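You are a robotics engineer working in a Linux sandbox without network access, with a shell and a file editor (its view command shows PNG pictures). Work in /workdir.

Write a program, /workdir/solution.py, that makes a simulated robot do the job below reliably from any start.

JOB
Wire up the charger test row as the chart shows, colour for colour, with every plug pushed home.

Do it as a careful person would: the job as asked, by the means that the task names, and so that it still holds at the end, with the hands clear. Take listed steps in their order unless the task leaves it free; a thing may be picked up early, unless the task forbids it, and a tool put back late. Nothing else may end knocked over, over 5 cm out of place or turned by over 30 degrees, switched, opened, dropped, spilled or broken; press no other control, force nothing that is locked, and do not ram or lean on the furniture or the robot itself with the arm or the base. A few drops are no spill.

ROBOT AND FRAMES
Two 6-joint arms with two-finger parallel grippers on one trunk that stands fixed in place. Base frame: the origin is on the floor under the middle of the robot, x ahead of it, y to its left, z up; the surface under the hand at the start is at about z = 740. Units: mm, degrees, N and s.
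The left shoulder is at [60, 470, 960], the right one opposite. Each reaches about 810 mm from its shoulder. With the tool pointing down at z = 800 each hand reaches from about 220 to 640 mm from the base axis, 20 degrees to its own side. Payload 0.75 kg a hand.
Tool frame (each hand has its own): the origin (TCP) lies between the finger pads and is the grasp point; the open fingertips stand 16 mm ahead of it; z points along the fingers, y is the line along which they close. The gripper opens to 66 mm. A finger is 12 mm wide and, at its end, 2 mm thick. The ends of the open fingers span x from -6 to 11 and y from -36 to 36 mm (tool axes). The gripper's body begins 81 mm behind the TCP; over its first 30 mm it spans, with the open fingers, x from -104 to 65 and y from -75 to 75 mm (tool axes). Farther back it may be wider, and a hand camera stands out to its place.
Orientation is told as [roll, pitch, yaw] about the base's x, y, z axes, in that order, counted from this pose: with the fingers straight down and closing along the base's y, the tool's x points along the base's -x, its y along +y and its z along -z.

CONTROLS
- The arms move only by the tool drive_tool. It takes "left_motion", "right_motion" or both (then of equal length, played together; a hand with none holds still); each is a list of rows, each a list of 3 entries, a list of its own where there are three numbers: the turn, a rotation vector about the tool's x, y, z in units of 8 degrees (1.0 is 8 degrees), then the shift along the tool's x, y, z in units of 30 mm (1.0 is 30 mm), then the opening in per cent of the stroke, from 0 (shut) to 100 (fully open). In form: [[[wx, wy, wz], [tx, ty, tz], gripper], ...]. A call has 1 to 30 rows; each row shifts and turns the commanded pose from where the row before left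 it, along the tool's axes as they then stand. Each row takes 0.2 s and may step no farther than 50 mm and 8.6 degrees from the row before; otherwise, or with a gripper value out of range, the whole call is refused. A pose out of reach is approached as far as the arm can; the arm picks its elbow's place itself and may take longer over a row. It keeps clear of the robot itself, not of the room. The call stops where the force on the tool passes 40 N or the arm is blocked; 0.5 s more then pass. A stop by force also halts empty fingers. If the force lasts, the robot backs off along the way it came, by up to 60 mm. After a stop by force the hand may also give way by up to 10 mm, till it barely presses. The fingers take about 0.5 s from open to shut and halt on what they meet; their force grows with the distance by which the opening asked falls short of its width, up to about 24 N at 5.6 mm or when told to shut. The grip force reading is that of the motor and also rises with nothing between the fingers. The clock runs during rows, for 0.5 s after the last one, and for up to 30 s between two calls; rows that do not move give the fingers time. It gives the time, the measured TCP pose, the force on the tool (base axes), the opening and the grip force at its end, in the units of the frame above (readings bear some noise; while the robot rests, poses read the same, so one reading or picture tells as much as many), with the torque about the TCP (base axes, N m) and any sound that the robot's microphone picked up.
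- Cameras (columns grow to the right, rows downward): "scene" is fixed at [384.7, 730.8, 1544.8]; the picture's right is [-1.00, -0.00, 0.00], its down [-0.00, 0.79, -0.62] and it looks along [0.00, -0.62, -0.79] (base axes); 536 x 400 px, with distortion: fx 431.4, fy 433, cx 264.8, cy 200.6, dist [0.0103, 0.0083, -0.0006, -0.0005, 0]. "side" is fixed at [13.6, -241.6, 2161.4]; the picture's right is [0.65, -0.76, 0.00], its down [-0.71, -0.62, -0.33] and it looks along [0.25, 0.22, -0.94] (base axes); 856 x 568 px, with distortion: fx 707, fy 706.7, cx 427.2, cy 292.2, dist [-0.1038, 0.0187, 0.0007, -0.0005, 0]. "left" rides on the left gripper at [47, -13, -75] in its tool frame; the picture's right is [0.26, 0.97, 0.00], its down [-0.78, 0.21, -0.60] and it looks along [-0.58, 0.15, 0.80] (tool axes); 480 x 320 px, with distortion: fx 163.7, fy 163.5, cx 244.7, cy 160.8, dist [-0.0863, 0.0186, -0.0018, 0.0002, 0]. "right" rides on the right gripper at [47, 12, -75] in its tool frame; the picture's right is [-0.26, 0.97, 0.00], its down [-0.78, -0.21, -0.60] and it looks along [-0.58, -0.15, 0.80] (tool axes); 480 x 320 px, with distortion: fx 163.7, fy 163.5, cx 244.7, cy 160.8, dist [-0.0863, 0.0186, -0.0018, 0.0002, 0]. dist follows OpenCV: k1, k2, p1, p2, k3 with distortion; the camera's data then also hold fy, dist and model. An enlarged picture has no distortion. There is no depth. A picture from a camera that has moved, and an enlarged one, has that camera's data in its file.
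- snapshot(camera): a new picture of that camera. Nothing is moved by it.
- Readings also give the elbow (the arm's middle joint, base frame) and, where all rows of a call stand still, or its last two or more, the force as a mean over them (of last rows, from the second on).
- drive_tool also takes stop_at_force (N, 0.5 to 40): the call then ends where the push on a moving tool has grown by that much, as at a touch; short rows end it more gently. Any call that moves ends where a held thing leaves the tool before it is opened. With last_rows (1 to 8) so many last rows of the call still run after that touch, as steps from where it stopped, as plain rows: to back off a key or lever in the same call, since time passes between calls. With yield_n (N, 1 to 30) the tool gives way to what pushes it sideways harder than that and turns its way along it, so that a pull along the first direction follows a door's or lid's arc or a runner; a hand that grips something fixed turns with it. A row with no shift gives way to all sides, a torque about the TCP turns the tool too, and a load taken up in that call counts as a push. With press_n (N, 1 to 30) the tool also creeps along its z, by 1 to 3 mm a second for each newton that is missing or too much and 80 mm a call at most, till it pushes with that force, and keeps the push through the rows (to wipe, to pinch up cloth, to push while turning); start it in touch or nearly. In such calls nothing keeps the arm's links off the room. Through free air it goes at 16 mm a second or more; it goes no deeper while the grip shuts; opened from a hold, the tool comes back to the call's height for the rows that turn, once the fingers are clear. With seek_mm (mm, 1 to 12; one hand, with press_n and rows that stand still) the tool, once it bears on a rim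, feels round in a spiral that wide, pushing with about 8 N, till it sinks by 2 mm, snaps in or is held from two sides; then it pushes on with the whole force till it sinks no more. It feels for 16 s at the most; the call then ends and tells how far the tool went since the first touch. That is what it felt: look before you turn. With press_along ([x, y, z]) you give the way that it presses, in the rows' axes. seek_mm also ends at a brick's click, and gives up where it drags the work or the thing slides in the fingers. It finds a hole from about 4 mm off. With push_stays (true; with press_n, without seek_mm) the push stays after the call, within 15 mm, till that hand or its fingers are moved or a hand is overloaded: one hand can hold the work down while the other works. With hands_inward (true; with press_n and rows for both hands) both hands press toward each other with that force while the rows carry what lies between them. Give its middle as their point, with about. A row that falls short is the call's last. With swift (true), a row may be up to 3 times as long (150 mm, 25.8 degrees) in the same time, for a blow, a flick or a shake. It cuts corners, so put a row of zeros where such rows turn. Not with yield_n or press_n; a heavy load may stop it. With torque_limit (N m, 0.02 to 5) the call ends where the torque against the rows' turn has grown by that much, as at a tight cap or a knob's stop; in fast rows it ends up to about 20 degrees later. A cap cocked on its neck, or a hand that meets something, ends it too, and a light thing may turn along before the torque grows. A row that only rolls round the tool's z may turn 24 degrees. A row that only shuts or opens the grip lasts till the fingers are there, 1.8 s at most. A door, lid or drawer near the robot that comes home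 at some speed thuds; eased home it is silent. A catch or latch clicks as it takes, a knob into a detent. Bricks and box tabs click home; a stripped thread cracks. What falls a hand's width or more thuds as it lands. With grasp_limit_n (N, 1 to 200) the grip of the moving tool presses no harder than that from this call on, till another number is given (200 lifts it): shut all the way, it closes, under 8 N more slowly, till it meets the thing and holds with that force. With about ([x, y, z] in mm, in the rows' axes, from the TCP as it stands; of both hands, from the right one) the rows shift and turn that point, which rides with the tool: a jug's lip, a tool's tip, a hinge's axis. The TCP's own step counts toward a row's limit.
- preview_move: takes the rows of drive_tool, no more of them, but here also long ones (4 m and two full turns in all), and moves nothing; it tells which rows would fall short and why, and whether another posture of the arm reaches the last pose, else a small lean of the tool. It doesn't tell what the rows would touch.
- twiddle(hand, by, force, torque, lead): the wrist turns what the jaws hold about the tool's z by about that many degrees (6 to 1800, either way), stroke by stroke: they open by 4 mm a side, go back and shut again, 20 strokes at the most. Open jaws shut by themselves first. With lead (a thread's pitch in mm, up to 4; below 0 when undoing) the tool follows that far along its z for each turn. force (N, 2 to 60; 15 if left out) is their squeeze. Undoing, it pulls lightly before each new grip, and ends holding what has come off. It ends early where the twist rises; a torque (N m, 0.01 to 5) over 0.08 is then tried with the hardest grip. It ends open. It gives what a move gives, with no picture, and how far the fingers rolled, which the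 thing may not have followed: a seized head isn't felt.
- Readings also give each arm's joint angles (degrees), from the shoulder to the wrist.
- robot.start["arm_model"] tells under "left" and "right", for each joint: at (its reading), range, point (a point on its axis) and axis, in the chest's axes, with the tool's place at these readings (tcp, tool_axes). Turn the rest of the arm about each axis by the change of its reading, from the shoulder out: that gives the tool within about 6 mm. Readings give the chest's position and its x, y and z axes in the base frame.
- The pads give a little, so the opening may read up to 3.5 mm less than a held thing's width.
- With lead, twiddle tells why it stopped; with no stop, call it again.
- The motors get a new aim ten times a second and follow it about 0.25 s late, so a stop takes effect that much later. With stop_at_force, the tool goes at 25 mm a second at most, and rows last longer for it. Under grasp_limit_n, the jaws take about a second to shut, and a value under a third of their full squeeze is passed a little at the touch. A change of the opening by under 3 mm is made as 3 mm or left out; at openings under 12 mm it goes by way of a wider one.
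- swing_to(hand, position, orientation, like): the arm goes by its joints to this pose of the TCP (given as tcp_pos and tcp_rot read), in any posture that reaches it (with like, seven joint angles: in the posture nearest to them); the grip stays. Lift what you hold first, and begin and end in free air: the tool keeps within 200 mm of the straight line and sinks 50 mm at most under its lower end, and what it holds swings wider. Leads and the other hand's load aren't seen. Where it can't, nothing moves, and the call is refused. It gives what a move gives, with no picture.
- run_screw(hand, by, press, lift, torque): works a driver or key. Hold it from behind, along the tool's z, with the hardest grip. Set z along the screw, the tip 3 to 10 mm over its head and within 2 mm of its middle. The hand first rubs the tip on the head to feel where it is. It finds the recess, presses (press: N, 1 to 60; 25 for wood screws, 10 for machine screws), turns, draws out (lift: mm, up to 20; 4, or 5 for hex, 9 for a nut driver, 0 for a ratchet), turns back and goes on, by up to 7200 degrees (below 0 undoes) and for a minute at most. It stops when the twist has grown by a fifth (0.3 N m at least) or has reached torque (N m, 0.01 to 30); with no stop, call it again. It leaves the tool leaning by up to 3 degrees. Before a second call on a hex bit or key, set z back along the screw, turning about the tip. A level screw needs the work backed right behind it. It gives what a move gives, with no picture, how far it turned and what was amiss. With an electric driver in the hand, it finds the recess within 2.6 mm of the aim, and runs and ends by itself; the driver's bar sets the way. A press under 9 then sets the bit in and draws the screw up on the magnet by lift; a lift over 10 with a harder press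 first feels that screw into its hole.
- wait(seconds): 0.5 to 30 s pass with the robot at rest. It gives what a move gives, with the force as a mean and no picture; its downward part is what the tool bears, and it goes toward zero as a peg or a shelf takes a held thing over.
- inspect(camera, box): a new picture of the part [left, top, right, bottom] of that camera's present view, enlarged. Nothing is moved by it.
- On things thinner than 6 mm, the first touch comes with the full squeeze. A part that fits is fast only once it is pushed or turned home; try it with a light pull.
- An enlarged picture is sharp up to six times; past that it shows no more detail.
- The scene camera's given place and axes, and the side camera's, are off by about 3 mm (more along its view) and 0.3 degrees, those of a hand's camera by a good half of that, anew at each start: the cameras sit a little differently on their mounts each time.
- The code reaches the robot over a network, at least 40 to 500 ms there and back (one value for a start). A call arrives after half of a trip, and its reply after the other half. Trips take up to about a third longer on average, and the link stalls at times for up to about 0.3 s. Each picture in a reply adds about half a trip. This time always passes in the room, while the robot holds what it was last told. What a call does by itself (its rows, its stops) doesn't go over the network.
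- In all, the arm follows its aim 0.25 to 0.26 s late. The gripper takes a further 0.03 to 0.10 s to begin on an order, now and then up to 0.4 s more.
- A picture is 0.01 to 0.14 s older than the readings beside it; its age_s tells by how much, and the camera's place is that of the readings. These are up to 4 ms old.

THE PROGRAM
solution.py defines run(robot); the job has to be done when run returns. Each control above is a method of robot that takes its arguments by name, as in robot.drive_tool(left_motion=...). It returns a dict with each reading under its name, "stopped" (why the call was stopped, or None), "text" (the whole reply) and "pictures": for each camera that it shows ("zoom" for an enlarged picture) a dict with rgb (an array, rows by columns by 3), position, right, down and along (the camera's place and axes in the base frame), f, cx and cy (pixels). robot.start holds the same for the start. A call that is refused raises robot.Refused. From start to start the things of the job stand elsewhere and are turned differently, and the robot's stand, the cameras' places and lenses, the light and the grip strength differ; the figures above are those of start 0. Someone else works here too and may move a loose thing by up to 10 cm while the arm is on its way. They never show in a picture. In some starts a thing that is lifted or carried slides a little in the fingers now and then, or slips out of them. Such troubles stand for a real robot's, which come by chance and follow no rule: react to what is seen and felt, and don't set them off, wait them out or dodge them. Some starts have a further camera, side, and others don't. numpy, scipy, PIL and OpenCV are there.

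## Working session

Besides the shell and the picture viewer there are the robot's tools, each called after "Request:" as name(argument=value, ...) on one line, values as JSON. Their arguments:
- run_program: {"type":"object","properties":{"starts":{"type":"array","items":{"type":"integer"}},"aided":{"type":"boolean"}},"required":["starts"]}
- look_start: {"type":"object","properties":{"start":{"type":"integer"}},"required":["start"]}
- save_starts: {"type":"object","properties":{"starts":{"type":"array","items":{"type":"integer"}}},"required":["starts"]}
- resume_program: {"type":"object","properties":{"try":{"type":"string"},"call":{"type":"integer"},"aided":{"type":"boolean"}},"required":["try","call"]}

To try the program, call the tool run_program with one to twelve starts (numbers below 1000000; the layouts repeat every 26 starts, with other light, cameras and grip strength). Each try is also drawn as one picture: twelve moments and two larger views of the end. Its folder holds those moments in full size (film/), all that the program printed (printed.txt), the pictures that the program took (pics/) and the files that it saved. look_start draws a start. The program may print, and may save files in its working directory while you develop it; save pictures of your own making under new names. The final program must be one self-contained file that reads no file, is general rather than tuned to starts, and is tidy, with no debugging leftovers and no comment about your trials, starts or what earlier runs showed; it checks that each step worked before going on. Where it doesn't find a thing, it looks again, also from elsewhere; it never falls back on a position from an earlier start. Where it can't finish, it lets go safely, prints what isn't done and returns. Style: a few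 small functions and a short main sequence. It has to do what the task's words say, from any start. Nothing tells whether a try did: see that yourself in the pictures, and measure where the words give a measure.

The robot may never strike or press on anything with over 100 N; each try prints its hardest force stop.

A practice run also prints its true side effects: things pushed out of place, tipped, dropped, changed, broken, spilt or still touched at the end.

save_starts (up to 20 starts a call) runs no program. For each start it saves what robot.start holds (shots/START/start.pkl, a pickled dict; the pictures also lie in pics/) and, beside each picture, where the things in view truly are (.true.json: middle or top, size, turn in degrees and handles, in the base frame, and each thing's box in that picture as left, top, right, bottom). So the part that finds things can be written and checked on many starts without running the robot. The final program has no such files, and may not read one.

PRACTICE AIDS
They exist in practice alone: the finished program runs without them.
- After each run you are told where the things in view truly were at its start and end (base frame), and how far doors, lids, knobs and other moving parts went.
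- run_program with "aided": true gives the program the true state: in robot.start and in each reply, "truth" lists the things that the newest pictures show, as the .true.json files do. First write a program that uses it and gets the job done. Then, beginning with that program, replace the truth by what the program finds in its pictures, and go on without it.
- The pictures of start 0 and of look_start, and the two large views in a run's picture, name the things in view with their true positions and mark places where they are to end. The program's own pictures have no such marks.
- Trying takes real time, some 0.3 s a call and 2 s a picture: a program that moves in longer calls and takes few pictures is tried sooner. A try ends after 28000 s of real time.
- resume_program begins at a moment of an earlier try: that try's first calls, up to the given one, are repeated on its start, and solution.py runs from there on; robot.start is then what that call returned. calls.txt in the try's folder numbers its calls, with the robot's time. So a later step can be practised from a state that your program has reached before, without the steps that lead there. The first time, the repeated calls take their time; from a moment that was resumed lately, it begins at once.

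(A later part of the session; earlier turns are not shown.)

```bash
cd /workdir && sed -n 560,806p src/job.py
```

```text
def overlook(cell, point, zoom, height=290):
    """Look at a point from above, with the hand that gets there more easily, and note what lies there."""
    views = []
    for arm, tilt, aside in product(cell.arms, (5, -10, 20, -25), (0, 0.3, -0.2)):
        sight = np.array([-np.tan(np.radians(tilt + 7)), aside if arm.side == 'left' else -aside, 1])
        camera, axes = point + height * sight, euler(0, -tilt, 0) @ FINGERS_DOWN
        T = pose(camera - axes @ arm.camera[:3, 3], axes)
        blocked = hidden(point[None] - 12 * X, unit(sight)[None], cell.row, BOXES)[0] or camera[0] > -10
        cost = arm.strain(T) + 5 * blocked + 3 * abs(aside) + abs(tilt - 5) / 30 + 0.5 * (arm is not cell.active)
        views.append((cost, arm, T))
    _, arm, T = min(views, key=first)
    cell.bench.stale[cell.bench.within(point, 30)] = False
    cell.use(arm).grip = 66.0
    arm.travel(arm.posture(T))
    view = arm.look(point, zoom, balance=True)
    cell.calibration.update(arm, view)
    cell.note(view)
    rec_view(arm, view, ('survey', point)); log('  look', point, arm.side); show(view, 'survey', row=True)  #D
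    return view


def survey(cell, colour=None):
    """Look over the bench: all of it, or until a plug of this colour turns up."""
    while not (colour and cell.bench.plugs(colour)):
        point = cell.bench.stalest(colour)
        if point is None:
            break
        attempt(cell, overlook, point, 1.7)


def fresh_job(cell):
    """The next job, chosen on a map that is up to date: all over for a new lead, along the cord for a begun one."""
    if cell.hanging:
        return cell.hanging.pop()
    while True:
        colour = next_lead(cell)
        if colour is None:
            return None
        point = cell.bench.stalest() if len(cell.open_sockets(colour)) == 2 else None
        point = cell.bench.stalest(colour, reach=12) if point is None else point
        if point is None:
            cell.lead, cell.on_top = colour, cell.on_top and colour == cell.lead
            return next_job(cell, colour)
        attempt(cell, overlook, point, 1.7)


def sight_plug(view, colour, guesses, reach, least=10):
    """A loose plug's pose as its outline in a view gives it, or None if the fit has not the least merit asked."""
    guesses = [(inverse(view.pose) @ plug, handicap) for plug, handicap in guesses]
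    covariance = spread([reach, reach, 2], np.array([2.2, 1.8, 2.2]) * reach)
    fit = fit_plug(view, colour, guesses, covariance, reach, view.likeness(colour))
    seen = view.pose @ fit.pose
    log('  sight', colour, pp(seen), fit.found, round(fit.share, 2), 'merit', round(fit.merit, 1), 'under', round(underside(seen, colour), 1))  #D
    show(view, 'sight_' + colour, plug=(colour, fit.pose))  #D
    if fit.merit < least or fit.share < 0.45 + least / 100:
        return None
    sight = view.pose[:3, 3] - seen[:3, 3]
    seen = pose(sight / sight[2] * max(0, -underside(seen, colour))) @ seen
    return rolled(unrolled(seen), wrapped(roll_of(seen), period(colour)))


def look_closely(cell, way, target):
    """A picture of a place from where the hand will come down on it."""
    arm = cell.use(way.arm)
    arm.grip = WEDGE
    arm.travel(arm.shifted(arm.posture(target @ inverse(way.held)), 75 * Z))
    view = arm.look(target[:3, 3], 2.2, balance=True)
    cell.note(view)
    rec_view(arm, view, ('close', target))  #D
    return view


def examine(cell, job):
    """Look again at a plug that is on the map. Gives its pose, taken as level, or None if there is none."""
    colour, plug, way = job.colour, job.plug, plan(cell, job)
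    view = look_closely(cell, way, plug) if way.kind else overlook(cell, plug[:3, 3], 3.0)
    eye = view.pose[:3, 3]
    near = [other for other in cell.bench.plugs(colour) if distance(other[:3, 3], plug[:3, 3]) < 25]
    plug = near[0] if near else plug
    reverse = [(T @ pose(axes=euler(0, 0, 180)), handicap + 1) for T, handicap in resting_poses(plug, colour, eye)]
    seen = sight_plug(view, colour, [*resting_poses(plug, colour, eye), *reverse[::5]], 4)
    if seen is None:
        cell.bench.mistaken += [(colour, other[:3, 3]) for other in near[:1]]
        return None
    return pose(seen[:3, 3], euler(roll_of(seen), 0, heading(seen)))


def sight_held(arm, colour, held, slack):
    """A picture of the plug in the fingers, and its pose there: None if it is not as it should be."""
    view = arm.look((arm.tool @ held)[:3, 3] + 8 * X, 4)
    rec_view(arm, view, ('held', colour, held, slack))  #D
    guesses = []
    for T, pitch in product(pinched(held, colour, arm.opening)[:2], (0, -9, 9, -18, 18)):
        guess = pose(T[:3, 3], euler(0, pitch, 0) @ T[:3, :3])
        end_on = 45 < tilt_of(guess) < 90       # the plug's back alone fits such a pose too well
        guesses.append((inverse(arm.camera) @ guess, abs(pitch) / 8 + misfit(guess, colour, arm.opening) + 15 * end_on))
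    likeness = np.maximum(view.likeness(colour), view.sheen(guesses[0][0]))
    fit = fit_plug(view, colour, guesses, spread([slack, 1.5, slack], [2 * slack, 2 * slack, 1]), slack, likeness)
    log('  held', colour, pp(arm.camera @ fit.pose), fit.found, round(fit.share, 2), 'merit', round(fit.merit, 1), 'open', arm.opening, 'moved', between(held, arm.camera @ fit.pose) * [1, 1, 1, 57, 57, 57])  #D
    view.plug = (colour, fit.pose)  #D
    return view, arm.camera @ fit.pose if fit.found >= 8 and fit.share > 0.45 else None


def sight_seated(view, colour, socket):
    """The pose of the plug in a socket, be it home or hanging there askew, or None if there is none."""
    rolls = (0,) if colour in USB else (0, -30, 30)
    plugs = [(pose(-out * X) @ seated(socket, roll), 0) for out, roll in product((0, 5), rolls)]
    plugs += [(pose(socket, euler(0, pitch, yaw)) @ pose(-(BODY + 6) * X), 6)
              for pitch, yaw in product((0, -18), (0, -14, 14, -28, 28))]
    guesses = [(inverse(view.pose) @ plug, handicap) for plug, handicap in plugs]
    likeness = view.likeness(colour, ['grey'] * (colour == 'black'))
    fit = fit_plug(view, colour, guesses, spread([3, 2, 0.8], [8, 2, 4]), 3, likeness)
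    log('CHECK', colour, socket, fit.found, round(fit.share, 2), (view.pose @ fit.pose)[:3, 3] - seated(socket)[:3, 3], rpyof(view.pose @ fit.pose))  #D
    return view.pose @ fit.pose if fit.found > 15 and fit.share > 0.45 else None


def is_straight(cell, socket, plug):
    """Whether a plug in a socket is square to its box. A slant that a refit has not cured is less likely to be real."""
    return abs(heading(plug)) < 6.5 + 1.5 * cell.refits[socket]


def is_home(cell, socket, plug):
    """Whether a plug's body sits against its box. A gap that a firm push has not closed is less likely to be real."""
    least = -0.9 - 0.4 * min(cell.refits[socket], 3)
    return plug is not None and apply(plug, BODY * X)[0] > least and is_straight(cell, socket, plug)


def check_socket(cell, colour, socket, glimpse=None):
    """Look closely at a socket and note whether its plug is home, only part way in or gone. False if it is gone.
    A glimpse of the plug from farther off has a say in how deep it sits."""
    plug = sight_seated(overlook(cell, socket - 14 * X, 4, height=170), colour, socket)
    if plug is not None and glimpse is not None:
        plug[0, 3] += np.clip((glimpse[0, 3] - plug[0, 3]) / 2, -1, 1)
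    if is_home(cell, socket, plug):
        cell.wired.add(socket)
        cell.repushed.discard(socket)
    else:
        if socket in cell.wired or plug is not None: log('LOST', colour, socket, plug is not None and round(plug[0, 3] + BODY, 1))  #D
        cell.wired.discard(socket)
        cell.bench.disturb(colour, np.array(socket))
        if plug is not None and cell.tries[socket] < MOST_TRIES:
            cell.hanging.append(Job(colour, socket, rolled(unrolled(plug), wrapped(roll_of(plug), 90)), None))
    return plug is not None


def check_row(cell):
    """Look at every plug that was pushed in, box by box, and more closely if in doubt."""
    for middle in sorted((*STATIONS, SUPPLY, METER), reverse=cell.active.side == 'left'):
        ends = [(colour, end) for colour in LEADS for end in CHART[colour]
                if end in cell.wired and abs(end[1] - middle) < 70]
        if ends:
            view = overlook(cell, np.mean([end for _, end in ends], axis=0) - 22 * X, 2.2, height=200)
            rec_view(cell.active, view, ('check', ends))  #D
            for colour, socket in ends:
                plug = sight_seated(view, colour, socket)
                if is_home(cell, socket, plug):
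                    cell.repushed.discard(socket)
                else:
                    check_socket(cell, colour, socket, plug)
    return True


# ---------------------------------------------------------------- handling

def lower(glide, give=1.2):
    """Bring a gliding hand down onto its target or onto what is in the way. Gives how far above the target it ends."""
    free = None
    for _ in range(10):
        error = glide.error
        if error[2] < give and np.hypot(*error[:2]) < 2.5:
            break
        glide.step(-error * [1, 1, min(1, max(3, 0.55 * error[2]) / max(error[2], 1e-6))], gain=0.5)
        log('    l', glide.error, glide.push, glide.arm.force)  #D
        if free is None or glide.error[2] < error[2] - 1.5:
            free = glide.lead, glide.push[2], glide.arm.force[2]
        elif glide.push[2] < free[1] - 3.5 or glide.arm.force[2] > free[2] + 10 or np.linalg.norm(glide.arm.force) > 27:
            glide.lead = free[0]
            glide.step(np.zeros(3))
            break
    log('  lowered', glide.error, glide.push)  #D
    return glide.error[2]


def dive(way, plug, opening):
    """Go to just over a plug with the jaws nearly shut, so that they part the cords that hang there, and open them."""
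    way.arm.grip = WEDGE
    Glide(way.arm, 10 * Z, plug @ inverse(way.held), 24 * rolled(plug, twist(way.held))[:3, 2])
    way.arm.set_grip(opening)


def lift(arm, held, colour, neighbours=()):
    """Lift a gripped plug. Gives its pose in the tool's frame, and whether that is sure.
    If one of its neighbours comes up with it, it is put back."""
    start = arm.tool
    arm.shift(25 * Z, 50 * Z - 20 * (start @ held)[:3, 0])
    if arm.opening < 7:
        raise Setback('the fingers are empty')
    view, seen = sight_held(arm, colour, held, 2.5)
    show(view, 'lifted_' + colour, plug=view.plug)  #D
    sighted = inverse(arm.camera) @ (held if seen is None else seen)
    if any(rides_on(view, sighted, colour, other) for other in neighbours):
        lower(Glide(arm, held[:3, 3], start, 14 * Z), give=2)
        raise Setback('another lead has come up with the plug')
    if seen is None or misfit(seen, colour, arm.opening) > 1.8:
        return pinched(held, colour, arm.opening)[0], False
    arm.calibration.centre(arm, sighted[:3, 3])
    return upright(arm.camera @ sighted, colour), True


def grasp(cell, way, colour, plug):
    """Come down around a plug, as a last look shows it, and grip it. Gives the glide and the hold."""
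    arm, opening = cell.use(way.arm), jaws(colour, way.held) - 2 * is_in_socket(plug)
    dive(way, unrolled(plug), opening)
    view = arm.look(plug[:3, 3], 3.5)
    seen = sight_plug(view, colour, [(plug, -2), *resting_poses(plug, colour, view.pose[:3, 3])], 3, least=3)
    if seen is None or abs(wrapped(roll_of(seen) - roll_of(plug), period(colour))) > 30:
        raise Setback('the plug is not as it was')
    pitch = -np.degrees(np.arcsin(seen[2, 0]))
    goals = [pose(seen[:3, 3], euler(0, share * pitch, heading(seen))) @ inverse(way.held) for share in (1, 0.5, 0)]
    goal = next((T for T in goals if cell.effort(arm, T, opening, margin=2) < 3.5), goals[-1])
    glide = Glide(arm, 10 * Z, goal, 15 * Z)
    if lower(glide) > 6:
        raise Setback('something is under the fingers')
    arm.close()
    return glide, inverse(arm.tool) @ seen


def pick(cell, job, way):
    """Take a plug up from the bench or out of a socket. Gives its pose in the fingers, and whether that is sure."""
    colour, socket, plug, _ = job
    neighbours = cell.bench.neighbours(colour, plug) if may_tug(cell, job) else ()
    cell.fumbles[socket] += 1
    cell.visited[colour].append(plug[:3, 3])
    _, held = grasp(cell, way, colour, plug)
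    cell.bench.disturb(colour, plug[:3, 3])
    if is_in_socket(plug):
        cell.wired.discard(nearest_socket(job))
        cell.refits[socket] += not job.hoist
        way.arm.shift(-22 * unit(plug[:3, 0] * [1, 1, 0]), pace=5)
    held, sure = lift(way.arm, held, colour, neighbours)
    cell.fumbles[socket] = 0
    return held, sure


def is_askew(held, wanted):
```

```bash
cd /workdir && cat src/vision.py
```

```text
# ---------------------------------------------------------------- pictures

def sample(image, uv):
    flat = np.asarray(uv, np.float32).reshape(-1, uv.shape[-2], 2)
    values = cv2.remap(image, flat, None, cv2.INTER_LINEAR)
    return values.reshape(uv.shape[:-1] + image.shape[2:])


def tone_features(rgb):
    """Two log chromas and a down-weighted log brightness."""
    r, g, b = np.moveaxis(np.log(np.maximum(rgb, 0) + 12), -1, 0)
    return np.stack([r - g, b - g, 0.3 * (r + g + b) / 3], -1)


def tone_gaps(rgb, backdrop=()):
    """How far colours are from each lead's and, last, from the bare bench's or a backdrop's."""
    features = tone_features(rgb)
    gaps = [np.linalg.norm(features - tone_features(TONES[name]), axis=-1)
            for name in (*LEADS, 'wood', 'shade', *backdrop)]
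    return np.array(gaps[:len(LEADS)] + [np.min(gaps[len(LEADS):], axis=0)])


class View:
    """An undistorted picture, balanced on the bench's wood. pose is the camera's in the row's frame."""

    def __init__(self, picture, gains=1.0, balance=True):
        self.f, self.centre = picture['f'], np.array([picture['cx'], picture['cy']])
        axes = np.transpose([picture['right'], picture['down'], picture['along']])
        self.told = pose(picture['position'], Rotation.from_matrix(axes).as_matrix())
        self.pose, self.joints = self.told, None
        rgb = cv2.GaussianBlur(np.asarray(picture['rgb'], np.float32), (0, 0), 0.6)
        self.gains = np.ones(3) * gains
        few = rgb[::4, ::4].reshape(-1, 3)
        for tolerance in (0.2, 0.08) if balance else ():
            gap = tone_features(few * self.gains) - tone_features(TONES['wood'])
            wood = (np.hypot(gap[:, 0], gap[:, 1]) < tolerance) & (abs(gap[:, 2]) < 0.18)
            if wood.mean() > 0.1:
                self.gains = TONES['wood'] / np.median(few[wood], axis=0)
        self.rgb = (rgb * self.gains).astype(np.float32)
        self.clear = np.zeros(rgb.shape[:2], np.float32)
        self.clear[2:-2, 2:-2] = 1

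    def pixels(self, points):
        """Where points given in the camera's axes show."""
        return self.f * points[..., :2] / np.maximum(points[..., 2:], 1) + self.centre

    def hide(self, points, margin=0):
        """Leave out the hull of points given in the camera's axes."""
        hull = cv2.convexHull(np.round(self.pixels(points)).astype(np.int32))
        cv2.fillConvexPoly(self.clear, hull, 0)
        if margin >= 1:
            cv2.polylines(self.clear, [hull], True, 0, int(2 * margin))

    def shows(self, uv):
        return sample(self.clear, uv) > 0.99

    def likeness(self, colour, backdrop=()):
        """For each pixel, 0 to 1: how much nearer it is to a lead's colour than to any other."""
        gaps = tone_gaps(self.rgb, backdrop)
        own, other = gaps[LEADS.index(colour)], np.delete(gaps, LEADS.index(colour), 0).min(0)
        return np.clip(0.5 + 1.5 * (other - own) / (other + own + 1e-6), 0, 1).astype(np.float32)

    def sheen(self, plug):
        """For each pixel, 0 to 1: how like it is to the top or the back of a plug, in the light that these have here.
        The plug's pose is given in the camera's axes."""
        patches = [[(x, y, 6) for y in (-2, 0, 2)] for x in (-5, 0, 5)] + [[(-BODY, y, 1) for y in (-4.5, 0, 4.5)]]
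        tones = tone_features(np.median(sample(self.rgb, self.pixels(apply(plug, patches))), axis=1))
        gaps = np.linalg.norm(tone_features(self.rgb)[..., None, :] - tones, axis=-1).min(-1)
        return np.clip(2 - gaps / 0.045, 0, 1).astype(np.float32)


Fit = namedtuple('Fit', 'pose covariance found share merit')


def lay_out(view, eye, outline):
    """An outline as a camera at eye sees it: its points in the camera's axes, pixels and normals."""
    points, tangents, across, weights, steps = outline(eye[:3, 3])
    local = apply(inverse(eye), points)
    uv = view.pixels(local)
    normals = unit(view.pixels(local + 0.1 * tangents @ eye[:3, :3]) - uv)[:, ::-1] * [1, -1]
    normals *= np.sign(((view.pixels(local + 0.1 * across @ eye[:3, :3]) - uv) * normals).sum(1))[:, None]
    return local, uv, normals, weights, steps


def edge_profiles(view, uv, normals, offsets, steps, likeness):
    """Edge strength along each normal: by the expected colour step, or by leaving a plug's colour."""
    def at(image, shift):
        return sample(image, uv[:, None] + (offsets + shift)[None, :, None] * normals[:, None])

    change = (at(view.rgb, 0.8) - at(view.rgb, -0.8)) / (0.5 * (at(view.rgb, 2.5) + at(view.rgb, -2.5)) + 15)
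    if likeness is None:
        strength = (change * steps[:, None]).sum(2) / (steps ** 2).sum(1)[:, None]
        return strength * (at(view.clear, 2) * at(view.clear, -2) > 0.99)
    strength = np.linalg.norm(change, axis=2) * np.clip(at(likeness, -2.5) - 0.8 * at(likeness, 2.5), 0, 1)
    return strength * (at(view.clear, -2) > 0.99)


def strongest(profiles, offsets):
    i = np.clip(profiles.argmax(1), 1, len(offsets) - 2)
    a, b, c = (profiles[np.arange(len(i)), i + k] for k in (-1, 0, 1))
    fraction = np.clip((a - c) / np.minimum(2 * (a - 2 * b + c), -1e-9), -0.5, 0.5)
    return offsets[i] + (offsets[1] - offsets[0]) * fraction, b * ((b >= a) & (b >= c) & (a > 0) & (c > 0))


def fit_edges(view, outline, guess, covariance, reaches, slack, likeness=None, start=None):
    """Move the camera's pose in a thing's frame until the thing's outline lies on the picture's edges.
    reaches are the search distances in pixels, slack is the model's error in mm."""
    eye, prior = guess if start is None else start, np.linalg.inv(covariance)
    for reach in reaches:
        local, uv, normals, weights, steps = lay_out(view, eye, outline)
        seen = (local[:, 2] > 20) & view.shows(uv - 2 * normals) if len(uv) else np.zeros(0, bool)
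        if seen.sum() < 8:
            return Fit(guess, covariance, 0, 0.0, -np.inf)
        local, uv, normals, weights = local[seen], uv[seen], normals[seen], weights[seen]
        offsets = np.arange(-reach - 0.5, reach + 0.6, 0.5)
        profiles = edge_profiles(view, uv, normals, offsets, None if steps is None else steps[seen], likeness)
        gaps, strength = strongest(profiles * np.exp(-0.2 * (offsets / reach) ** 2), offsets)
        noise = np.hypot(0.5, slack * view.f / local[:, 2])
        trust = weights * np.clip(strength / 0.2, 0, 1) ** 2 * (strength > 0.05) / noise ** 2
        sight = local / local[:, 2:]
        slope = np.c_[normals, -(normals * sight[:, :2]).sum(1)] * view.f / local[:, 2:]
        J = -np.c_[slope, np.cross(local, slope)]
        step, pull = np.zeros(6), prior @ between(eye, guess)
        for _ in range(6):
            w = trust / (1 + ((gaps - J @ step) / (reach / 4)) ** 2)
            information = J.T @ (J * w[:, None]) + prior
            step = np.linalg.solve(information, J.T @ (w * gaps) + pull)
        eye = moved(eye, step)
    good = (strength > 0.05) & (abs(gaps - J @ step) < 0.6 + noise / 2)
    support = np.clip(strength / 0.15, 0, 1) / (1 + ((gaps - J @ step) / (0.5 + noise / 2)) ** 2)
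    return Fit(eye, np.linalg.inv(information), int(good.sum()), float(good.mean()), float((support - 0.3).sum()))


def swing_search(view, eye, span):
    """The camera's pose, turned by up to span degrees, that lays most of the row's edges on the picture's."""
    local, uv, normals, weights, steps = lay_out(view, eye, row_outline)
    near = (local[:, 2] > 20) & np.all(abs(uv - view.centre) < 2 * view.f, axis=1)
    if near.sum() < 20:
        return eye
    local, normals, steps = local[near], normals[near], steps[near] / (steps[near] ** 2).sum(1)[:, None]
    grid = np.radians(np.linspace(-span, span, 2 * int(np.radians(span) * view.f / 2 + 1) + 1))
    turns = Rotation.from_rotvec(np.stack(np.meshgrid(grid, grid, grid[::2]), -1).reshape(-1, 3)).as_matrix()
    log = np.log(cv2.GaussianBlur(view.rgb, (0, 0), 1.0) + 15)
    clear = cv2.erode(view.clear, np.ones((5, 5)))[..., None]
    gradient = [cv2.Sobel(log, -1, *order) / 8 * clear for order in ((1, 0), (0, 1))]
    scores = []
    for chunk in np.array_split(turns, len(turns) // 500 + 1):
        gx, gy = ((sample(g, view.pixels(local @ chunk)) * steps).sum(2) for g in gradient)
        along, aside = gx * normals[:, 0] + gy * normals[:, 1], gx * normals[:, 1] - gy * normals[:, 0]
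        scores.append(np.clip(along - abs(aside), -0.02, 0.1).sum(1))
    return eye @ pose(axes=turns[np.concatenate(scores).argmax()])


def carried(covariance, T):
    """The covariance of steps in a frame's axes, told for the frame that lies at T in it."""
    R, (x, y, z) = T[:3, :3].T, T[:3, 3]
    A = np.block([[R, R @ np.array([[0, z, -y], [-z, 0, x], [y, -x, 0]])], [np.zeros((3, 3)), R]])
    return A @ covariance @ A.T


def fit_plug(view, colour, guesses, covariance, reach, likeness):
    """The best pose of a plug in the camera's frame, refined from guesses that each come with a handicap.
    covariance is in the plug's axes, reach in mm."""
    fits = []
    for guess, handicap in guesses:
        pixels = max(3.0, reach * view.f / guess[2, 3])
        fit = fit_edges(view, partial(plug_outline, colour=colour), inverse(guess), carried(covariance, inverse(guess)),
                        np.r_[pixels, np.geomspace(pixels, 2.5, 6), 2.5], 0.15, likeness)
        step = between(guess, inverse(fit.pose))
        strayed = step @ np.linalg.solve(covariance, step) / 4
        fits.append(fit._replace(pose=inverse(fit.pose), merit=fit.merit - handicap - strayed))
    return max(fits, key=lambda fit: fit.merit)


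def rides_on(view, plug, colour, other):
    """Whether another lead shows at a lifted plug, too thick to be lying on the bench and longer than a glint."""
    scale, half = view.f / plug[2, 3], half_size(colour) + [0, 4, 2]
    hull = cv2.convexHull(np.int32(view.pixels(apply(plug, corners(-half - 10 * X, half - 4 * X)))))
    near = cv2.fillConvexPoly(np.zeros(view.clear.shape, np.uint8), hull, 1)
    mask = np.uint8((tone_gaps(view.rgb).argmin(0) == LEADS.index(other)) & (view.clear > 0))
    disc = cv2.getStructuringElement(cv2.MORPH_ELLIPSE, (max(1, int(1.6 * CORD * scale)),) * 2)
    count, parts = cv2.connectedComponents(cv2.morphologyEx(mask, cv2.MORPH_OPEN, disc))
    inside, outside = (np.bincount(parts[near == k], minlength=count)[1:] / scale ** 2 for k in (1, 0))
    log('  rides', other, inside, outside)  #D
    return inside[outside > 5].sum() > 30


def underside(plug, colour):
    """The height of the lowest point of a plug's body."""
    return plug[2, 3] - abs(plug[2, :3]) @ (half_size(colour) - 2) - 2


def resting_poses(plug, colour, eye):
    """The ways in which a plug may lie, rolled by its cord or propped up, that show at one place from an eye."""
    sight = (eye - plug[:3, 3]) / (eye - plug[:3, 3])[2]
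    rolls = (0, 22, -22, 55, -55, 90) if colour in USB else (0, 18, -18, 45)
    for roll, (pitch, lift, back) in product(rolls, ((0, 0, 0), (0, 0, 6), (18, 1, 0), (-12, 3, 0), (5, 7, 0))):
        T = pose(plug[:3, 3] - back * plug[:3, 0], euler(roll, pitch, heading(plug)))
        yield pose((lift - underside(T, colour)) * sight) @ T, min(abs(roll), 30) / 15 + abs(pitch) / 12 + lift / 4


def grid(corner, axes, size, cell):
    """Points of a level grid: rows run against x and columns against y from a corner, in these axes."""
    down, across = np.meshgrid(*((np.arange(int(s / cell)) + 0.5) * cell for s in size), indexing='ij')
    return corner - down[..., None] * axes[:, 0] - across[..., None] * axes[:, 1]


def colours_at(view, points, margin=0):
    """The colours of points, and which of them show at least margin pixels clear of the fingers."""
    local = apply(inverse(view.pose), points)
    uv = view.pixels(local)
    clear = view.clear.copy()
    clear[2:-2, 2:-2] = cv2.erode(clear[2:-2, 2:-2], np.ones((2 * margin + 1,) * 2))
    return sample(view.rgb, uv), (sample(clear, uv) > 0.99) & (local[..., 2] > 20)


def hidden(points, sight, row, obstacles):
    """Which points have the stand or an obstacle in their line of sight."""
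    blocked = crosses(apply(row, points), sight @ row[:3, :3].T, STAND[0], STAND[1] + 4)
    near = points[:, 0] > -130
    for low, high in obstacles:
        blocked[near] |= crosses(points[near], sight[near], low - 1, high + 1)
    return blocked


def find_row(view, cell=2.5):
    """Match the boxes' pale tops and their print in a view whose pose is in the base frame."""
    x, y = np.meshgrid(100 - np.arange(cell / 2, 110, cell), 390 - np.arange(cell / 2, 780, cell), indexing='ij')
    tops, ink = np.zeros((2,) + x.shape, np.float32)
    for low, high in BOXES:
        tops[(x > low[0]) & (x < high[0]) & (y > low[1]) & (y < high[1])] = 1
    for middle in STATIONS:
        ink[(abs(np.hypot(y - middle, x - 35) - 24) < 0.7 * cell) | ((abs(y - middle) < 7) & (abs(x - 35) < 12))] = 1
    for middle in (SUPPLY, METER):
        ink[(abs(y - middle) < 70) & ((abs(x - 61) < 14) | (abs(x - 21) < 7))] = 1
    best = (-1.0, None)
    for yaw in np.arange(-20, 20.1, 1.5):
        axes = euler(0, 0, yaw)
        corner = axes @ [850, 650, BENCH_HEIGHT + 79]
        rgb, seen = colours_at(view, grid(corner, axes, (550, 1300), cell))
        log = np.log(rgb + 8)
        pale = np.clip(log[..., 2] - log[..., 0], -0.45, -0.1) * seen - 0.45 * ~seen
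        light = log.mean(2)
        dark = np.minimum(cv2.morphologyEx(light, cv2.MORPH_CLOSE, np.ones((7, 7))) - light, 0.6) * (pale > -0.3)
        score = sum(cv2.matchTemplate(np.float32(image), pattern, cv2.TM_CCOEFF_NORMED)
                    for image, pattern in ((pale, tops), (cv2.blur(np.float32(dark), (3, 3)), ink)))
        _, peak, _, (j, i) = cv2.minMaxLoc(score)
        if peak > best[0]:
            best = (peak, pose(corner - axes @ [i * cell + 100, j * cell + 390, 79], axes))
    return best


BARE = len(LEADS)


def colour_mixes():
    """Labels and colours, relative to the wood's, of the leads in light, shade and glare, and of their blurred rims."""
    mixes = [(BARE, np.full(3, light)) for light in (0.6, 0.8, 1.0, 1.1)]
    for label, colour in enumerate(LEADS):
        tone, least = TONES[colour], 0.7 if colour == 'black' else 0.4
        for look in (tone, tone * (1 if colour == 'white' else 0.7), 0.75 * tone + 64):
            mixes += [(label if share > least else BARE, 1 + share * (look / TONES['wood'] - 1))
                      for share in (0.15, 0.33, 0.5, 0.65, 0.8, 1)]
    return (np.array(column) for column in zip(*mixes))


def lead_labels(rgb, seen):
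    """Which lead, or BARE, each seen cell of a view from above shows."""
    ratio = rgb / TONES['wood']
    light = ratio.mean(2)
    wood = seen & (np.ptp(ratio, axis=2) < 0.2 * light) & (light > 0.45)
    light[~wood] = np.median(light[wood]) if wood.any() else 1
    level = cv2.medianBlur(np.uint8(np.minimum(100 * light, 255)), 21) / 100
    labels, mixes = colour_mixes()
    dimmed = np.eye(3) - 0.7 / 3
    return labels[cKDTree(mixes @ dimmed).query(ratio[seen] / level[seen, None] @ dimmed)[1]]


class Bench:
    """A map of the bench top: the lead that each cell last showed, and whether it may have changed since."""
    CELL, CORNER = 1.5, np.array([120, 606, 6.0])
    POINTS = grid(CORNER, np.eye(3), (423, 1212), CELL)

    def __init__(self, row):
        x, y = self.POINTS[..., 0], self.POINTS[..., 1]
        inland = np.minimum(x - EDGE - 8, apply(row, self.POINTS)[..., 0] - STAND[1][0] + 14)
        self.open, self.brink = ((x < -3) | (abs(y) > BOXES[0][1][1] + 3)) & (inland > 0), inland < 6
        self.cells = np.full(x.shape, BARE)
        self.stale = self.open.copy()
        self.mistaken = []

    def within(self, point, radius):
        return apart(self.POINTS, point) < radius

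    def paint(self, view, row, obstacles):
        rgb, seen = colours_at(view, self.POINTS, int(view.f / 40))
        seen &= self.open
        sight = unit(view.pose[:3, 3] - self.POINTS[seen])
        seen[seen] = (sight[:, 2] > 0.6) & ~hidden(self.POINTS[seen], sight, row, obstacles)
        self.cells[seen] = lead_labels(rgb, seen)
        self.stale[seen] = False

    def disturb(self, colour, point):
        """Note that a lead has been taken from a place, which may have moved anything."""
        self.cells[self.within(point, 45) & self.own(colour)] = BARE
        self.stale, self.mistaken = self.open.copy(), []

    def stalest(self, colour=None, reach=np.inf):
        """The place most worth a look: anywhere, or within some reach of a lead. None if all that is known."""
        stale = np.float32(cv2.morphologyEx(np.uint8(self.stale), cv2.MORPH_OPEN, np.ones((7, 7))))
        if colour:
            known = cv2.morphologyEx(np.uint8(self.own(colour)), cv2.MORPH_OPEN, np.ones((2, 2)))
            if reach == np.inf:
                known[self.within(np.mean(CHART[colour], axis=0), 30)] = 1
            gaps = np.minimum(cv2.distanceTransform(1 - known, cv2.DIST_L2, 3), 1000) * self.CELL
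            stale *= (gaps < reach) / (1 + (gaps / 40) ** 2)
        else:
            stale *= abs(self.POINTS[..., 1]) < 500
        worth = cv2.blur(stale, (161, 81)) * (stale > 0) * (1 if colour else 1 + self.POINTS[..., 1] / 700)
        return self.POINTS.reshape(-1, 3)[worth.argmax()] if worth.any() else None

    def shares(self, mask, places, xs, ys):
        """For each place (x, y, yaw), the mean of a mask over a lattice of points laid there."""
        places = np.atleast_2d(places)
        lattice = np.array([complex(x, y) for x in xs for y in ys])
        at = (places[:, 0] + 1j * places[:, 1])[:, None] + np.exp(1j * np.radians(places[:, 2:])) * lattice
        uv = np.stack([self.CORNER[1] - at.imag, self.CORNER[0] - at.real], -1) / self.CELL - 0.5
        return sample(np.float32(mask), uv).mean(1)

    def own(self, colour):
        return self.cells == LEADS.index(colour)

    def foreign(self, colour):
        """The cells of other leads, without specks and rims."""
        others = np.uint8(~self.own(colour) & (self.cells != BARE))
        return cv2.morphologyEx(others, cv2.MORPH_OPEN, np.ones((2, 2)))

    def plugs(self, colour):
        """Poses of the patches of a colour that are shaped like a plug with its cord, the best first."""
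        own, half = np.float32(self.own(colour)), half_size(colour)[1]
        mass, soft = (cv2.GaussianBlur(own, (0, 0), size / self.CELL) for size in (5, 1.2))
        cord, covered = cv2.dilate(own, np.ones((3, 3))), self.foreign(colour)
        inside = np.linspace(-11, 11, 6), np.array([-1, 0, 1]) * (half / 3 + 2.5)
        found = []
        for peak in self.POINTS[(mass > 0.5) & (mass == cv2.dilate(mass, np.ones((15, 15))))][:40]:
            places = np.array(list(product(*(p + np.arange(-6, 7, 2) for p in peak[:2]), range(0, 360, 10))))
            body = self.shares(soft + 0.6 * covered, places, *inside)
            tail = self.shares(np.maximum(cord, 0.4 * covered), places, np.linspace(-36, -18, 7), [0])
            halo = self.shares(soft, places, (-32, -24, -8, 0, 8), (-half - 5, half + 5))
            nose = self.shares(soft, places, (27, 31, 35), (-6, -3, 0, 3, 6))
            scores = body + 0.4 * tail - 0.6 * halo - 0.9 * nose - 0.1 * self.shares(soft, places, (17, 20), (-6, 0, 6))
            found.append((scores.max(), lying(*places[scores.argmax()])))
        plugs = []
        for score, plug in sorted(found, key=lambda match: -match[0]):
            taken = [other[:3, 3] for other in plugs] + [place for name, place in self.mistaken if name == colour]
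            if score > 0.95 and all(distance(plug[:3, 3], place) > 16 for place in taken):
                plugs.append(plug)
        self.scores = sorted((round(float(f[0]), 2) for f in found), reverse=True)  #D
        return plugs

    def share(self, mask, T, xs, ys):
        return self.shares(mask, (*T[:2, 3], heading(T)), xs, ys)[0]

    def clutter(self, colour, plug, along=0.0):
        """The share of the fingers' way to a plug that other leads and its own cord take up."""
        xs, width = along + np.linspace(-8, 8, 9), half_size(colour)[1] + 10
        return (self.share(self.foreign(colour), plug, xs, np.linspace(-width, width, 23))
                + self.share(self.own(colour), plug, xs, (-width, 2 - width, width - 2, width)) / 4)

    def cover(self, colour, plug):
        """The share of a plug and its strain relief that other leads lie on."""
        ys = np.linspace(-1, 1, 9) * (half_size(colour)[1] - 1.5)
        return self.share(self.foreign(colour), plug, np.linspace(-20, 10, 16), ys)

    def neighbours(self, colour, plug):
        """The other leads that come close to a plug."""
        foreign, lattice = self.foreign(colour), (np.linspace(-34, 8, 22), np.linspace(-20, 20, 21))
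        return [other for other in LEADS if self.share(foreign * self.own(other), plug, *lattice) > 0.008]

    def traced(self, colour):
        """The cells of a lead without specks."""
        _, labels, stats, _ = cv2.connectedComponentsWithStats(np.uint8(self.own(colour)))
        return self.own(colour) & (stats[labels, cv2.CC_STAT_AREA] > 50)

    def overhangs(self, colour):
        return (self.traced(colour) & self.brink).any()

    def touches(self, colour, other):
        return (cv2.dilate(np.uint8(self.traced(colour)), np.ones((5, 5))) & self.traced(other)).sum() > 3

    def cord_pieces(self, colour):
        """Poses of straight pieces of a lead's cord."""
        own, pieces = self.own(colour), []
        depth = cv2.distanceTransform(np.uint8(own), cv2.DIST_L2, 3)
        for point in self.POINTS[own & (depth == cv2.dilate(depth, np.ones((3, 3)))) & (depth < 3)]:
            if all(distance(point, other[:3, 3]) > 15 for other in pieces):
                places = [(*point[:2], yaw) for yaw in range(-90, 90, 6)]
                along = self.shares(depth, places, np.linspace(-14, 14, 15), [0])
                if self.shares(own, places[along.argmax()], np.linspace(-14, 14, 15), [0])[0] > 0.9:
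                    pieces.append(lying(*places[along.argmax()], CORD))
        return pieces

    def lost_end(self, colour, start):
        """Where a lead whose plug can't be made out most likely ends: at a doubtful patch, or far from a start."""
        doubtful = [place for name, place in self.mistaken if name == colour]
        points = [piece[:3, 3] for piece in self.cord_pieces(colour)] + [np.array(CHART[colour][0])]
        return doubtful[0] if doubtful else max(points, key=lambda point: distance(point, start))
```

```bash
cd /workdir && sed -n 268,296p src/job.py && cat src/arm.py && cat ed.py
```

```text
        ends = pinch + ahead * np.minimum(trail, np.linalg.norm(ends - pinch, axis=1, keepdims=True))
    return np.c_[ends, np.degrees(np.arctan2(ahead[:, 1], ahead[:, 0]))]


def tug_shift(cell, job, way, piece, end):
    """The level shift of a pinched piece of cord that best draws the lead's end to an open place."""
    start, colour = piece[:3, 3], job.colour
    shifts = np.array([size * euler(0, 0, angle) @ X for size, angle in product(range(40, 161, 20), range(0, 360, 15))])
    goals = start + shifts
    places = trailed(start, goals, end)
    drawn = apart(places, end)
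    swing = wrapped(places[:, 2] - np.degrees(np.arctan2(*(end - start)[1::-1])))
    path = np.linspace(np.r_[start[:2], 0], np.c_[goals[:, :2], places[:, 2]], 10)
    crossed = np.mean([crowding(cell, colour, step) for step in path], axis=0)
    costs = (25 * crowding(cell, colour, places) + (8 * crossed + 0.3) * np.linalg.norm(shifts, axis=1) / 60
             + np.maximum(0, 45 - drawn) / 8 + np.maximum(0, abs(places[:, 0] + 160) - 50) / 20 + (swing / 70) ** 2
             + abs(places[:, 1] - job.socket[1]) / 400)
    allowed = (abs(goals[:, 0] + 155) < 85) & (cell.slack(colour, goals) > distance(start, end) + 20)
    best = np.inf, np.zeros(3)
    for cost, shift in sorted(zip(costs[allowed], shifts[allowed]), key=first):
        if cost < best[0]:
            effort = cell.effort(way.arm, pose(shift + 10 * Z) @ piece @ inverse(way.held), PINCH)
            best = min(best, (cost + effort / 2, shift), key=first)
    return best[1]


def crowding(cell, colour, places):
    """How much of the room that a plug and the fingers need at these places is taken by other leads."""
    return cell.bench.shares(cell.bench.foreign(colour), places, np.linspace(-24, 28, 14), np.linspace(-30, 30, 16))


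# ---------------------------------------------------------------- the robot

class Calibration:
    """A Kalman filter over the row's place and, for each arm, its joint offsets and camera mount."""

    def __init__(self):
        self.restart(pose())

    def restart(self, row, doubt=0.0):
        arm = np.r_[0.7, 0.6, 0.8, 2.5, 1.5, 2.5, [1.7] * 3, np.radians([0.2] * 3)]
        self.x = np.r_[row[:3, 3], heading(row), np.zeros(24)]
        self.P = np.diag(np.r_[doubt, doubt, 2, doubt / 6, arm, arm] ** 2)

    @staticmethod
    def split(x, side):
        own = x[4:16] if side == 'left' else x[16:]
        return pose(x[:3], euler(0, 0, x[3])), own[:6], own[6:]

    def camera(self, arm, view, x):
        row, offsets, mount = self.split(x, arm.side)
        error = arm.chain.forward(view.joints + offsets) @ inverse(arm.chain.forward(view.joints))
        return inverse(row) @ moved(error @ view.told, mount)

    def update(self, arm, view, search=False):
        """Fit the row in a view of this arm's camera, and learn from the fit if it is sound."""
        guess = self.camera(arm, view, self.x)
        A = np.transpose([between(guess, self.camera(arm, view, self.x + 0.001 * e)) / 0.001 for e in np.eye(28)])
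        S = A @ self.P @ A.T + spread(0.5, 0.15)
        reach, span = max(3.0, view.f / 60), np.clip(2.5 * np.degrees(S.diagonal()[3:].max() ** 0.5), 2, 8)
        fit = fit_edges(view, row_outline, guess, S, np.r_[reach, np.geomspace(reach, 2, 5)], 0.6,
                        start=swing_search(view, guess, span) if search else None)
        step = between(guess, fit.pose)
        weight = np.linalg.inv(S)
        if fit.found < 20 or fit.share < (0.55 if search else 0.4) or step @ weight @ step > 30:
            return None
        gain = self.P @ A.T @ weight
        self.x = self.x + gain @ step
        self.P = self.P - gain @ (S - fit.covariance) @ gain.T + 1e-4 * np.diag(np.diag(self.P))
        view.pose = fit.pose
        return fit

    def learn(self, sightings, guess):
        """Fit the views of both arms from scratch. A false fit misleads all later ones, so that is done in many
        orders, from the guessed row and from the best so far. True if four views of each arm fit in the end."""
        runs, shuffled = [], np.random.default_rng(0).permutation
        for again in (False, True) * 6:
            self.restart(*((self.split(max(runs, key=first)[1], 'left')[0], 12) if again else (guess, 25)))
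            fits = [(arm.side, self.update(arm, view, search=True)) for arm, view in shuffled(sightings)]
            sound = Counter(side for side, fit in fits if fit)
            runs.append((sum(fit.merit for _, fit in fits if fit), self.x, self.P, sound))
            log('cal', again, round(runs[-1][0]), [fit and round(fit.share, 2) for _, fit in fits], pp(self.split(self.x, 'left')[0]), self.x[4:10], self.x[16:22])  #D
        _, self.x, self.P, sound = max(runs, key=first)
        return min(sound['left'], sound['right']) >= 4

    def centre(self, arm, point):
        """Learn that a point given in the camera's axes lies midway between the fingers."""
        def aside(x):
            return apply(moved(arm.mount, self.split(x, arm.side)[2]), point)[1]

        A = np.array([(aside(self.x + 0.001 * e) - aside(self.x)) / 0.001 for e in np.eye(28)])
        gain = self.P @ A / (A @ self.P @ A + 0.4)
        self.x, self.P = self.x - gain * aside(self.x), self.P - np.outer(gain, A @ self.P)


class Setback(Exception):
    """A step that did not work. The hand lets go and the step is planned anew."""


class Arm:
    """One arm with its camera. Poses are true ones in the row's frame unless they are called read."""
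    PLAY = np.array([0.15, 0.85, 0.5, 0.25, 0.25, 0.2])       # half the friction dead band of each joint
    STIFFNESS = np.array([3.4, 3.8, 5.0, 2.0, 2.0, 2.0])      # N m a degree
    SAFE = 112.0                                              # a height of the TCP that clears everything

    def __init__(self, robot, side, calibration):
        self.robot, self.side, self.calibration = robot, side, calibration
        self.chain = Chain(robot.start, side)
        self.sounds = ''
        self.note(robot.start)
        self.aim, self.grip = self.read, 66.0
        self.lens = robot.start['pictures'][side]
        view = View(self.lens)
        self.gains = view.gains
        self.mount = inverse(self.chain.forward(self.chain.start)) @ view.told

    def note(self, reply):
        self.reply = reply
        self.read = pose(reply[self.side + '_tcp_pos'], euler(*reply[self.side + '_tcp_rot']) @ FINGERS_DOWN)
        self.joints = np.array(reply[self.side + '_joint angles'])[Chain.JOINTS]
        self.opening = reply[self.side + '_opening']
        self.force = np.array(reply[self.side + '_ft_force'])
        self.listen(reply)

    def listen(self, reply):
        self.sounds += reply.get('heard') or ''
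        if reply.get('heard'): log('  HEARD', reply['heard'], self.side, reply.get('time'))  #D

    @property
    def errors(self):
        return self.calibration.split(self.calibration.x, self.side)

    @property
    def tool(self):
        row, offsets, _ = self.errors
        error = self.chain.forward(self.joints + offsets) @ inverse(self.chain.forward(self.joints))
        return inverse(row) @ error @ self.read

    @property
    def camera(self):
        """The camera's pose in the tool's frame."""
        return moved(self.mount, self.errors[2])

    def solve(self, T):
        """The joint readings for a pose, or None where it is beyond the arm or near a singularity."""
        row, offsets, _ = self.errors
        q = self.chain.solve(row @ T)
        return q - offsets if q is not None and self.chain.allows(q - offsets) else None

    def strain(self, T):
        """0 for an easy posture, more toward the limits."""
        q = self.solve(T)
        if q is None:
            return np.inf
        limits = np.maximum(0, np.maximum(self.chain.limits[:, 0] - q, q - self.chain.limits[:, 1]) + 14).sum() / 8
        return limits + max(0, 55 - q[2], q[2] - 135) / 14 + max(0, 25 - q[4]) / 8

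    def winds(self, A, B):
        """Whether the hand would go the long way round between two poses, winding up a cord that it holds."""
        start, end = self.solve(A), self.solve(B)
        return start is not None and end is not None and abs(self.chain.swing(start, end)) > 0.95 * np.pi

    def drive(self, reads, pace=45.0, **options):
        """Play read poses in rows of at most pace mm. Raises a Setback if something stops the hand."""
        rows, aims = [], [self.aim]
        for T in reads:
            start, whole = aims[-1], between(aims[-1], T)
            count = int(max(np.linalg.norm(whole[:3]) / pace, np.degrees(np.linalg.norm(whole[3:])) / 8.4)) + 1
            aims += [moved(start, whole * (i + 1) / count) for i in range(count)]
        for a, b in zip(aims, aims[1:]):
            step = between(a, b)
            rows.append([(np.degrees(step[3:]) / 8).tolist(), (step[:3] / 30).tolist(), self.grip / 0.66])
        for i in range(0, len(rows), 30):
            self.note(self.robot.drive_tool(**{self.side + '_motion': rows[i:i + 30]}, **options))
            if self.reply['stopped']:
                self.aim = self.read
                log('STOP', self.side, self.reply['stopped'], self.tool[:3, 3])  #D
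                raise Setback(self.reply['stopped'])
            if 'reach' in self.reply['text']: log('SHORT', [l[l.index('reach') - 80:][:200] for l in self.reply['text'].split('\n') if 'reach' in l])  #D
        self.aim = aims[-1]
        rec_drive(self)  #D
        if np.linalg.norm(self.force) > 36.5:
            self.ease()

    def ease(self):
        """Back off a little from the force limit, at which the robot drops its aim without a word."""
        self.drive([moved(self.aim, 0.12 * between(self.aim, self.read))])
        log('  EASED', self.force)  #D
        if np.linalg.norm(self.force) < 17:
            self.aim = self.read

    def relax(self):
        self.drive([self.read], pace=10)

    def move(self, *postures, pace=40.0):
        """Go through joint angles on straight lines, as far as the arm's reach allows that."""
        qs = [self.chain.solve(self.aim)]
        for q in postures:
            qs += self.chain.line(qs[-1], q, pace)
        self.drive([self.chain.forward(q) for q in qs[1:] + qs[-1:]])
        for _ in range(3):      # far out, the arm rises slowly
            if distance(self.read[:3, 3], self.aim[:3, 3]) > 20:
                log('  lagging', self.aim[:3, 3] - self.read[:3, 3])  #D
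                self.drive([self.aim] * 4)
        read = self.chain.solve(self.read)
        self.aim = self.chain.forward(read + np.clip(qs[-1] - read, -1.3 * self.PLAY, 1.3 * self.PLAY))
        if distance(self.read[:3, 3], self.chain.forward(qs[-1])[:3, 3]) > 30:
            raise Setback('the hand is held back')

    def shifted(self, q, shift):
        """The posture that shifts the tool from another: without a turn where the arm can do that."""
        shift = self.errors[0][:3, :3] @ shift
        straight = self.chain.solve(pose(shift) @ self.chain.forward(q))
        sound = straight is not None and self.chain.allows(straight) and abs(straight - q).max() < 45
        return straight if sound else self.chain.shifted(q, shift)

    def shift(self, *shifts, pace=15.0):
        """Go through shifts that all count from where the tool is."""
        self.move(*(self.shifted(self.chain.solve(self.read), shift) for shift in shifts), pace=pace)

    def posture(self, T):
        q = self.solve(T)
        if q is None:
            raise Setback('out of reach')
        return q

    def above(self, q):
        return self.shifted(q, max(0, self.SAFE + BENCH_HEIGHT - self.chain.forward(q)[2, 3]) * Z)

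    def travel(self, q, pace=40.0):
        """Go to a posture, over the top unless it is close by."""
        goal = self.chain.forward(q)
        if distance(self.read[:2, 3], goal[:2, 3]) < 25 and np.linalg.norm(between(self.read, goal)[3:]) < 0.5:
            self.move(q, pace=pace / 2)
        else:
            self.move(self.above(self.chain.solve(self.read)), self.above(q), q, pace=pace)

    def park(self):
        beside = pose([330, 440 if self.side == 'left' else -440, BENCH_HEIGHT + 240], FINGERS_DOWN)
        self.travel(self.posture(inverse(self.errors[0]) @ beside))

    def set_grip(self, opening, force=200):
        self.grip = float(opening)
        self.drive([self.aim] * 4, grasp_limit_n=force)

    def close(self):
        """Shut the fingers with the strain taken off the hand, and go on if their jolt stops the call."""
        self.relax()
        try:
            self.set_grip(0)
        except Setback:
            self.set_grip(0)

    def look(self, point=None, zoom=1.0, balance=False):
        """A picture, enlarged around a point of the row's frame, with the fingers masked."""
        size = np.array(self.lens['rgb'].shape[1::-1])
        middle = size / 2
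        if point is not None:
            local = apply(inverse(self.tool @ self.camera), point)
            ray = local[:2] / max(local[2], 1)
            k1, k2 = self.lens['dist'][:2]
            r2 = min(ray @ ray, 4)
            middle = self.lens['f'] * ray * (1 + k1 * r2 + k2 * r2 ** 2) + [self.lens['cx'], self.lens['cy']]
        half = size / zoom / 2
        middle = np.clip(middle, half, size - half)
        box = [int(round(v)) for v in np.r_[middle - half, middle + half]]
        reply = self.robot.inspect(camera=self.side, box=box)
        self.listen(reply)
        view = View(reply['pictures']['zoom'], self.gains, balance)
        self.gains, view.joints = view.gains, self.joints
        view.pose = self.calibration.camera(self, view, self.calibration.x)
        for part in fingers(self.opening):
            view.hide(apply(inverse(self.camera), part), view.f / 160)
        return view


class Glide:
    """Fine moves of a point of the tool. The wrist rests, while each of the three big joints
    is aimed past its friction, whose share is learnt from step to step."""

    def __init__(self, arm, point, goal, offset):
        """Start with the point at an offset from where the goal pose has it."""
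        self.arm, self.point = arm, point
        self.lead, self.way = np.zeros(3), np.zeros(3)
        self.target, self.joints = apply(goal, point), arm.posture(goal)
        arm.travel(arm.chain.shifted(self.joints, arm.errors[0][:3, :3] @ offset, point), pace=30)

    @property
    def error(self):
        return apply(self.arm.tool, self.point) - self.target

    @property
    def slopes(self):
        return self.arm.errors[0][:3, :3].T @ self.arm.chain.slopes(self.arm.joints, self.point)

    @property
    def push(self):
        """How far the aim leads the point beyond what friction needs, in mm."""
        return self.slopes[:, :3] @ self.lead

    def reading(self):
        return (self.arm.chain.solve(self.arm.read)[:3] + self.arm.joints[:3]) / 2

    def aim_at(self, goal, pace, bend=0.0):
        aim = np.r_[goal + self.lead + self.way * Arm.PLAY[:3], self.joints[3:]] + bend
        self.arm.drive([self.arm.chain.forward(aim)], pace)

    def step(self, shift, gain=0.4):
        wanted = np.linalg.solve(self.slopes[:, :3], shift)
        self.way = np.where(abs(wanted) > 0.03, np.sign(wanted), self.way)
        goal = self.reading() + wanted
        self.aim_at(goal, max(1.5, np.linalg.norm(shift) / 2))
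        self.lead = np.clip(self.lead + gain * (goal - self.reading()), -4, 4)

    def press(self, force, resting=None):
        """Bend every joint so far that the point, which must bear on something, pushes with a force in N.
        A resting joint leaves part of its load to its friction, which keeps the force reading low."""
        self.way = np.sign(np.linalg.solve(self.slopes[:, :3], force)) * np.where(np.arange(3) == resting, -0.4, 1)
        self.aim_at(self.reading(), 10, np.degrees(force @ self.slopes) / 1000 / Arm.STIFFNESS)
        log('    p', force, self.error, self.arm.force, self.arm.opening)  #D
import re
def sub(path, old, new):
    s=open(path).read()
    assert s.count(old)==1,(path,old[:60],s.count(old))
    open(path,'w').write(s.replace(old,new))
def fn(path, name, new):
    s=open(path).read()
    ms=list(re.finditer(r'^( *)def %s\('%name,s,re.M)); assert len(ms)==1,(name,len(ms))
    m=ms[0]; e=re.compile(r'\n+(?= {0,%d}\S)'%len(m[1])).search(s,m.end())
    end=e.start() if e else len(s.rstrip('\n'))
    open(path,'w').write(s[:m.start()]+new.strip('\n')+s[end:])
J,V,A,M,G=('src/'+x+'.py' for x in 'job vision arm model geo'.split())
```

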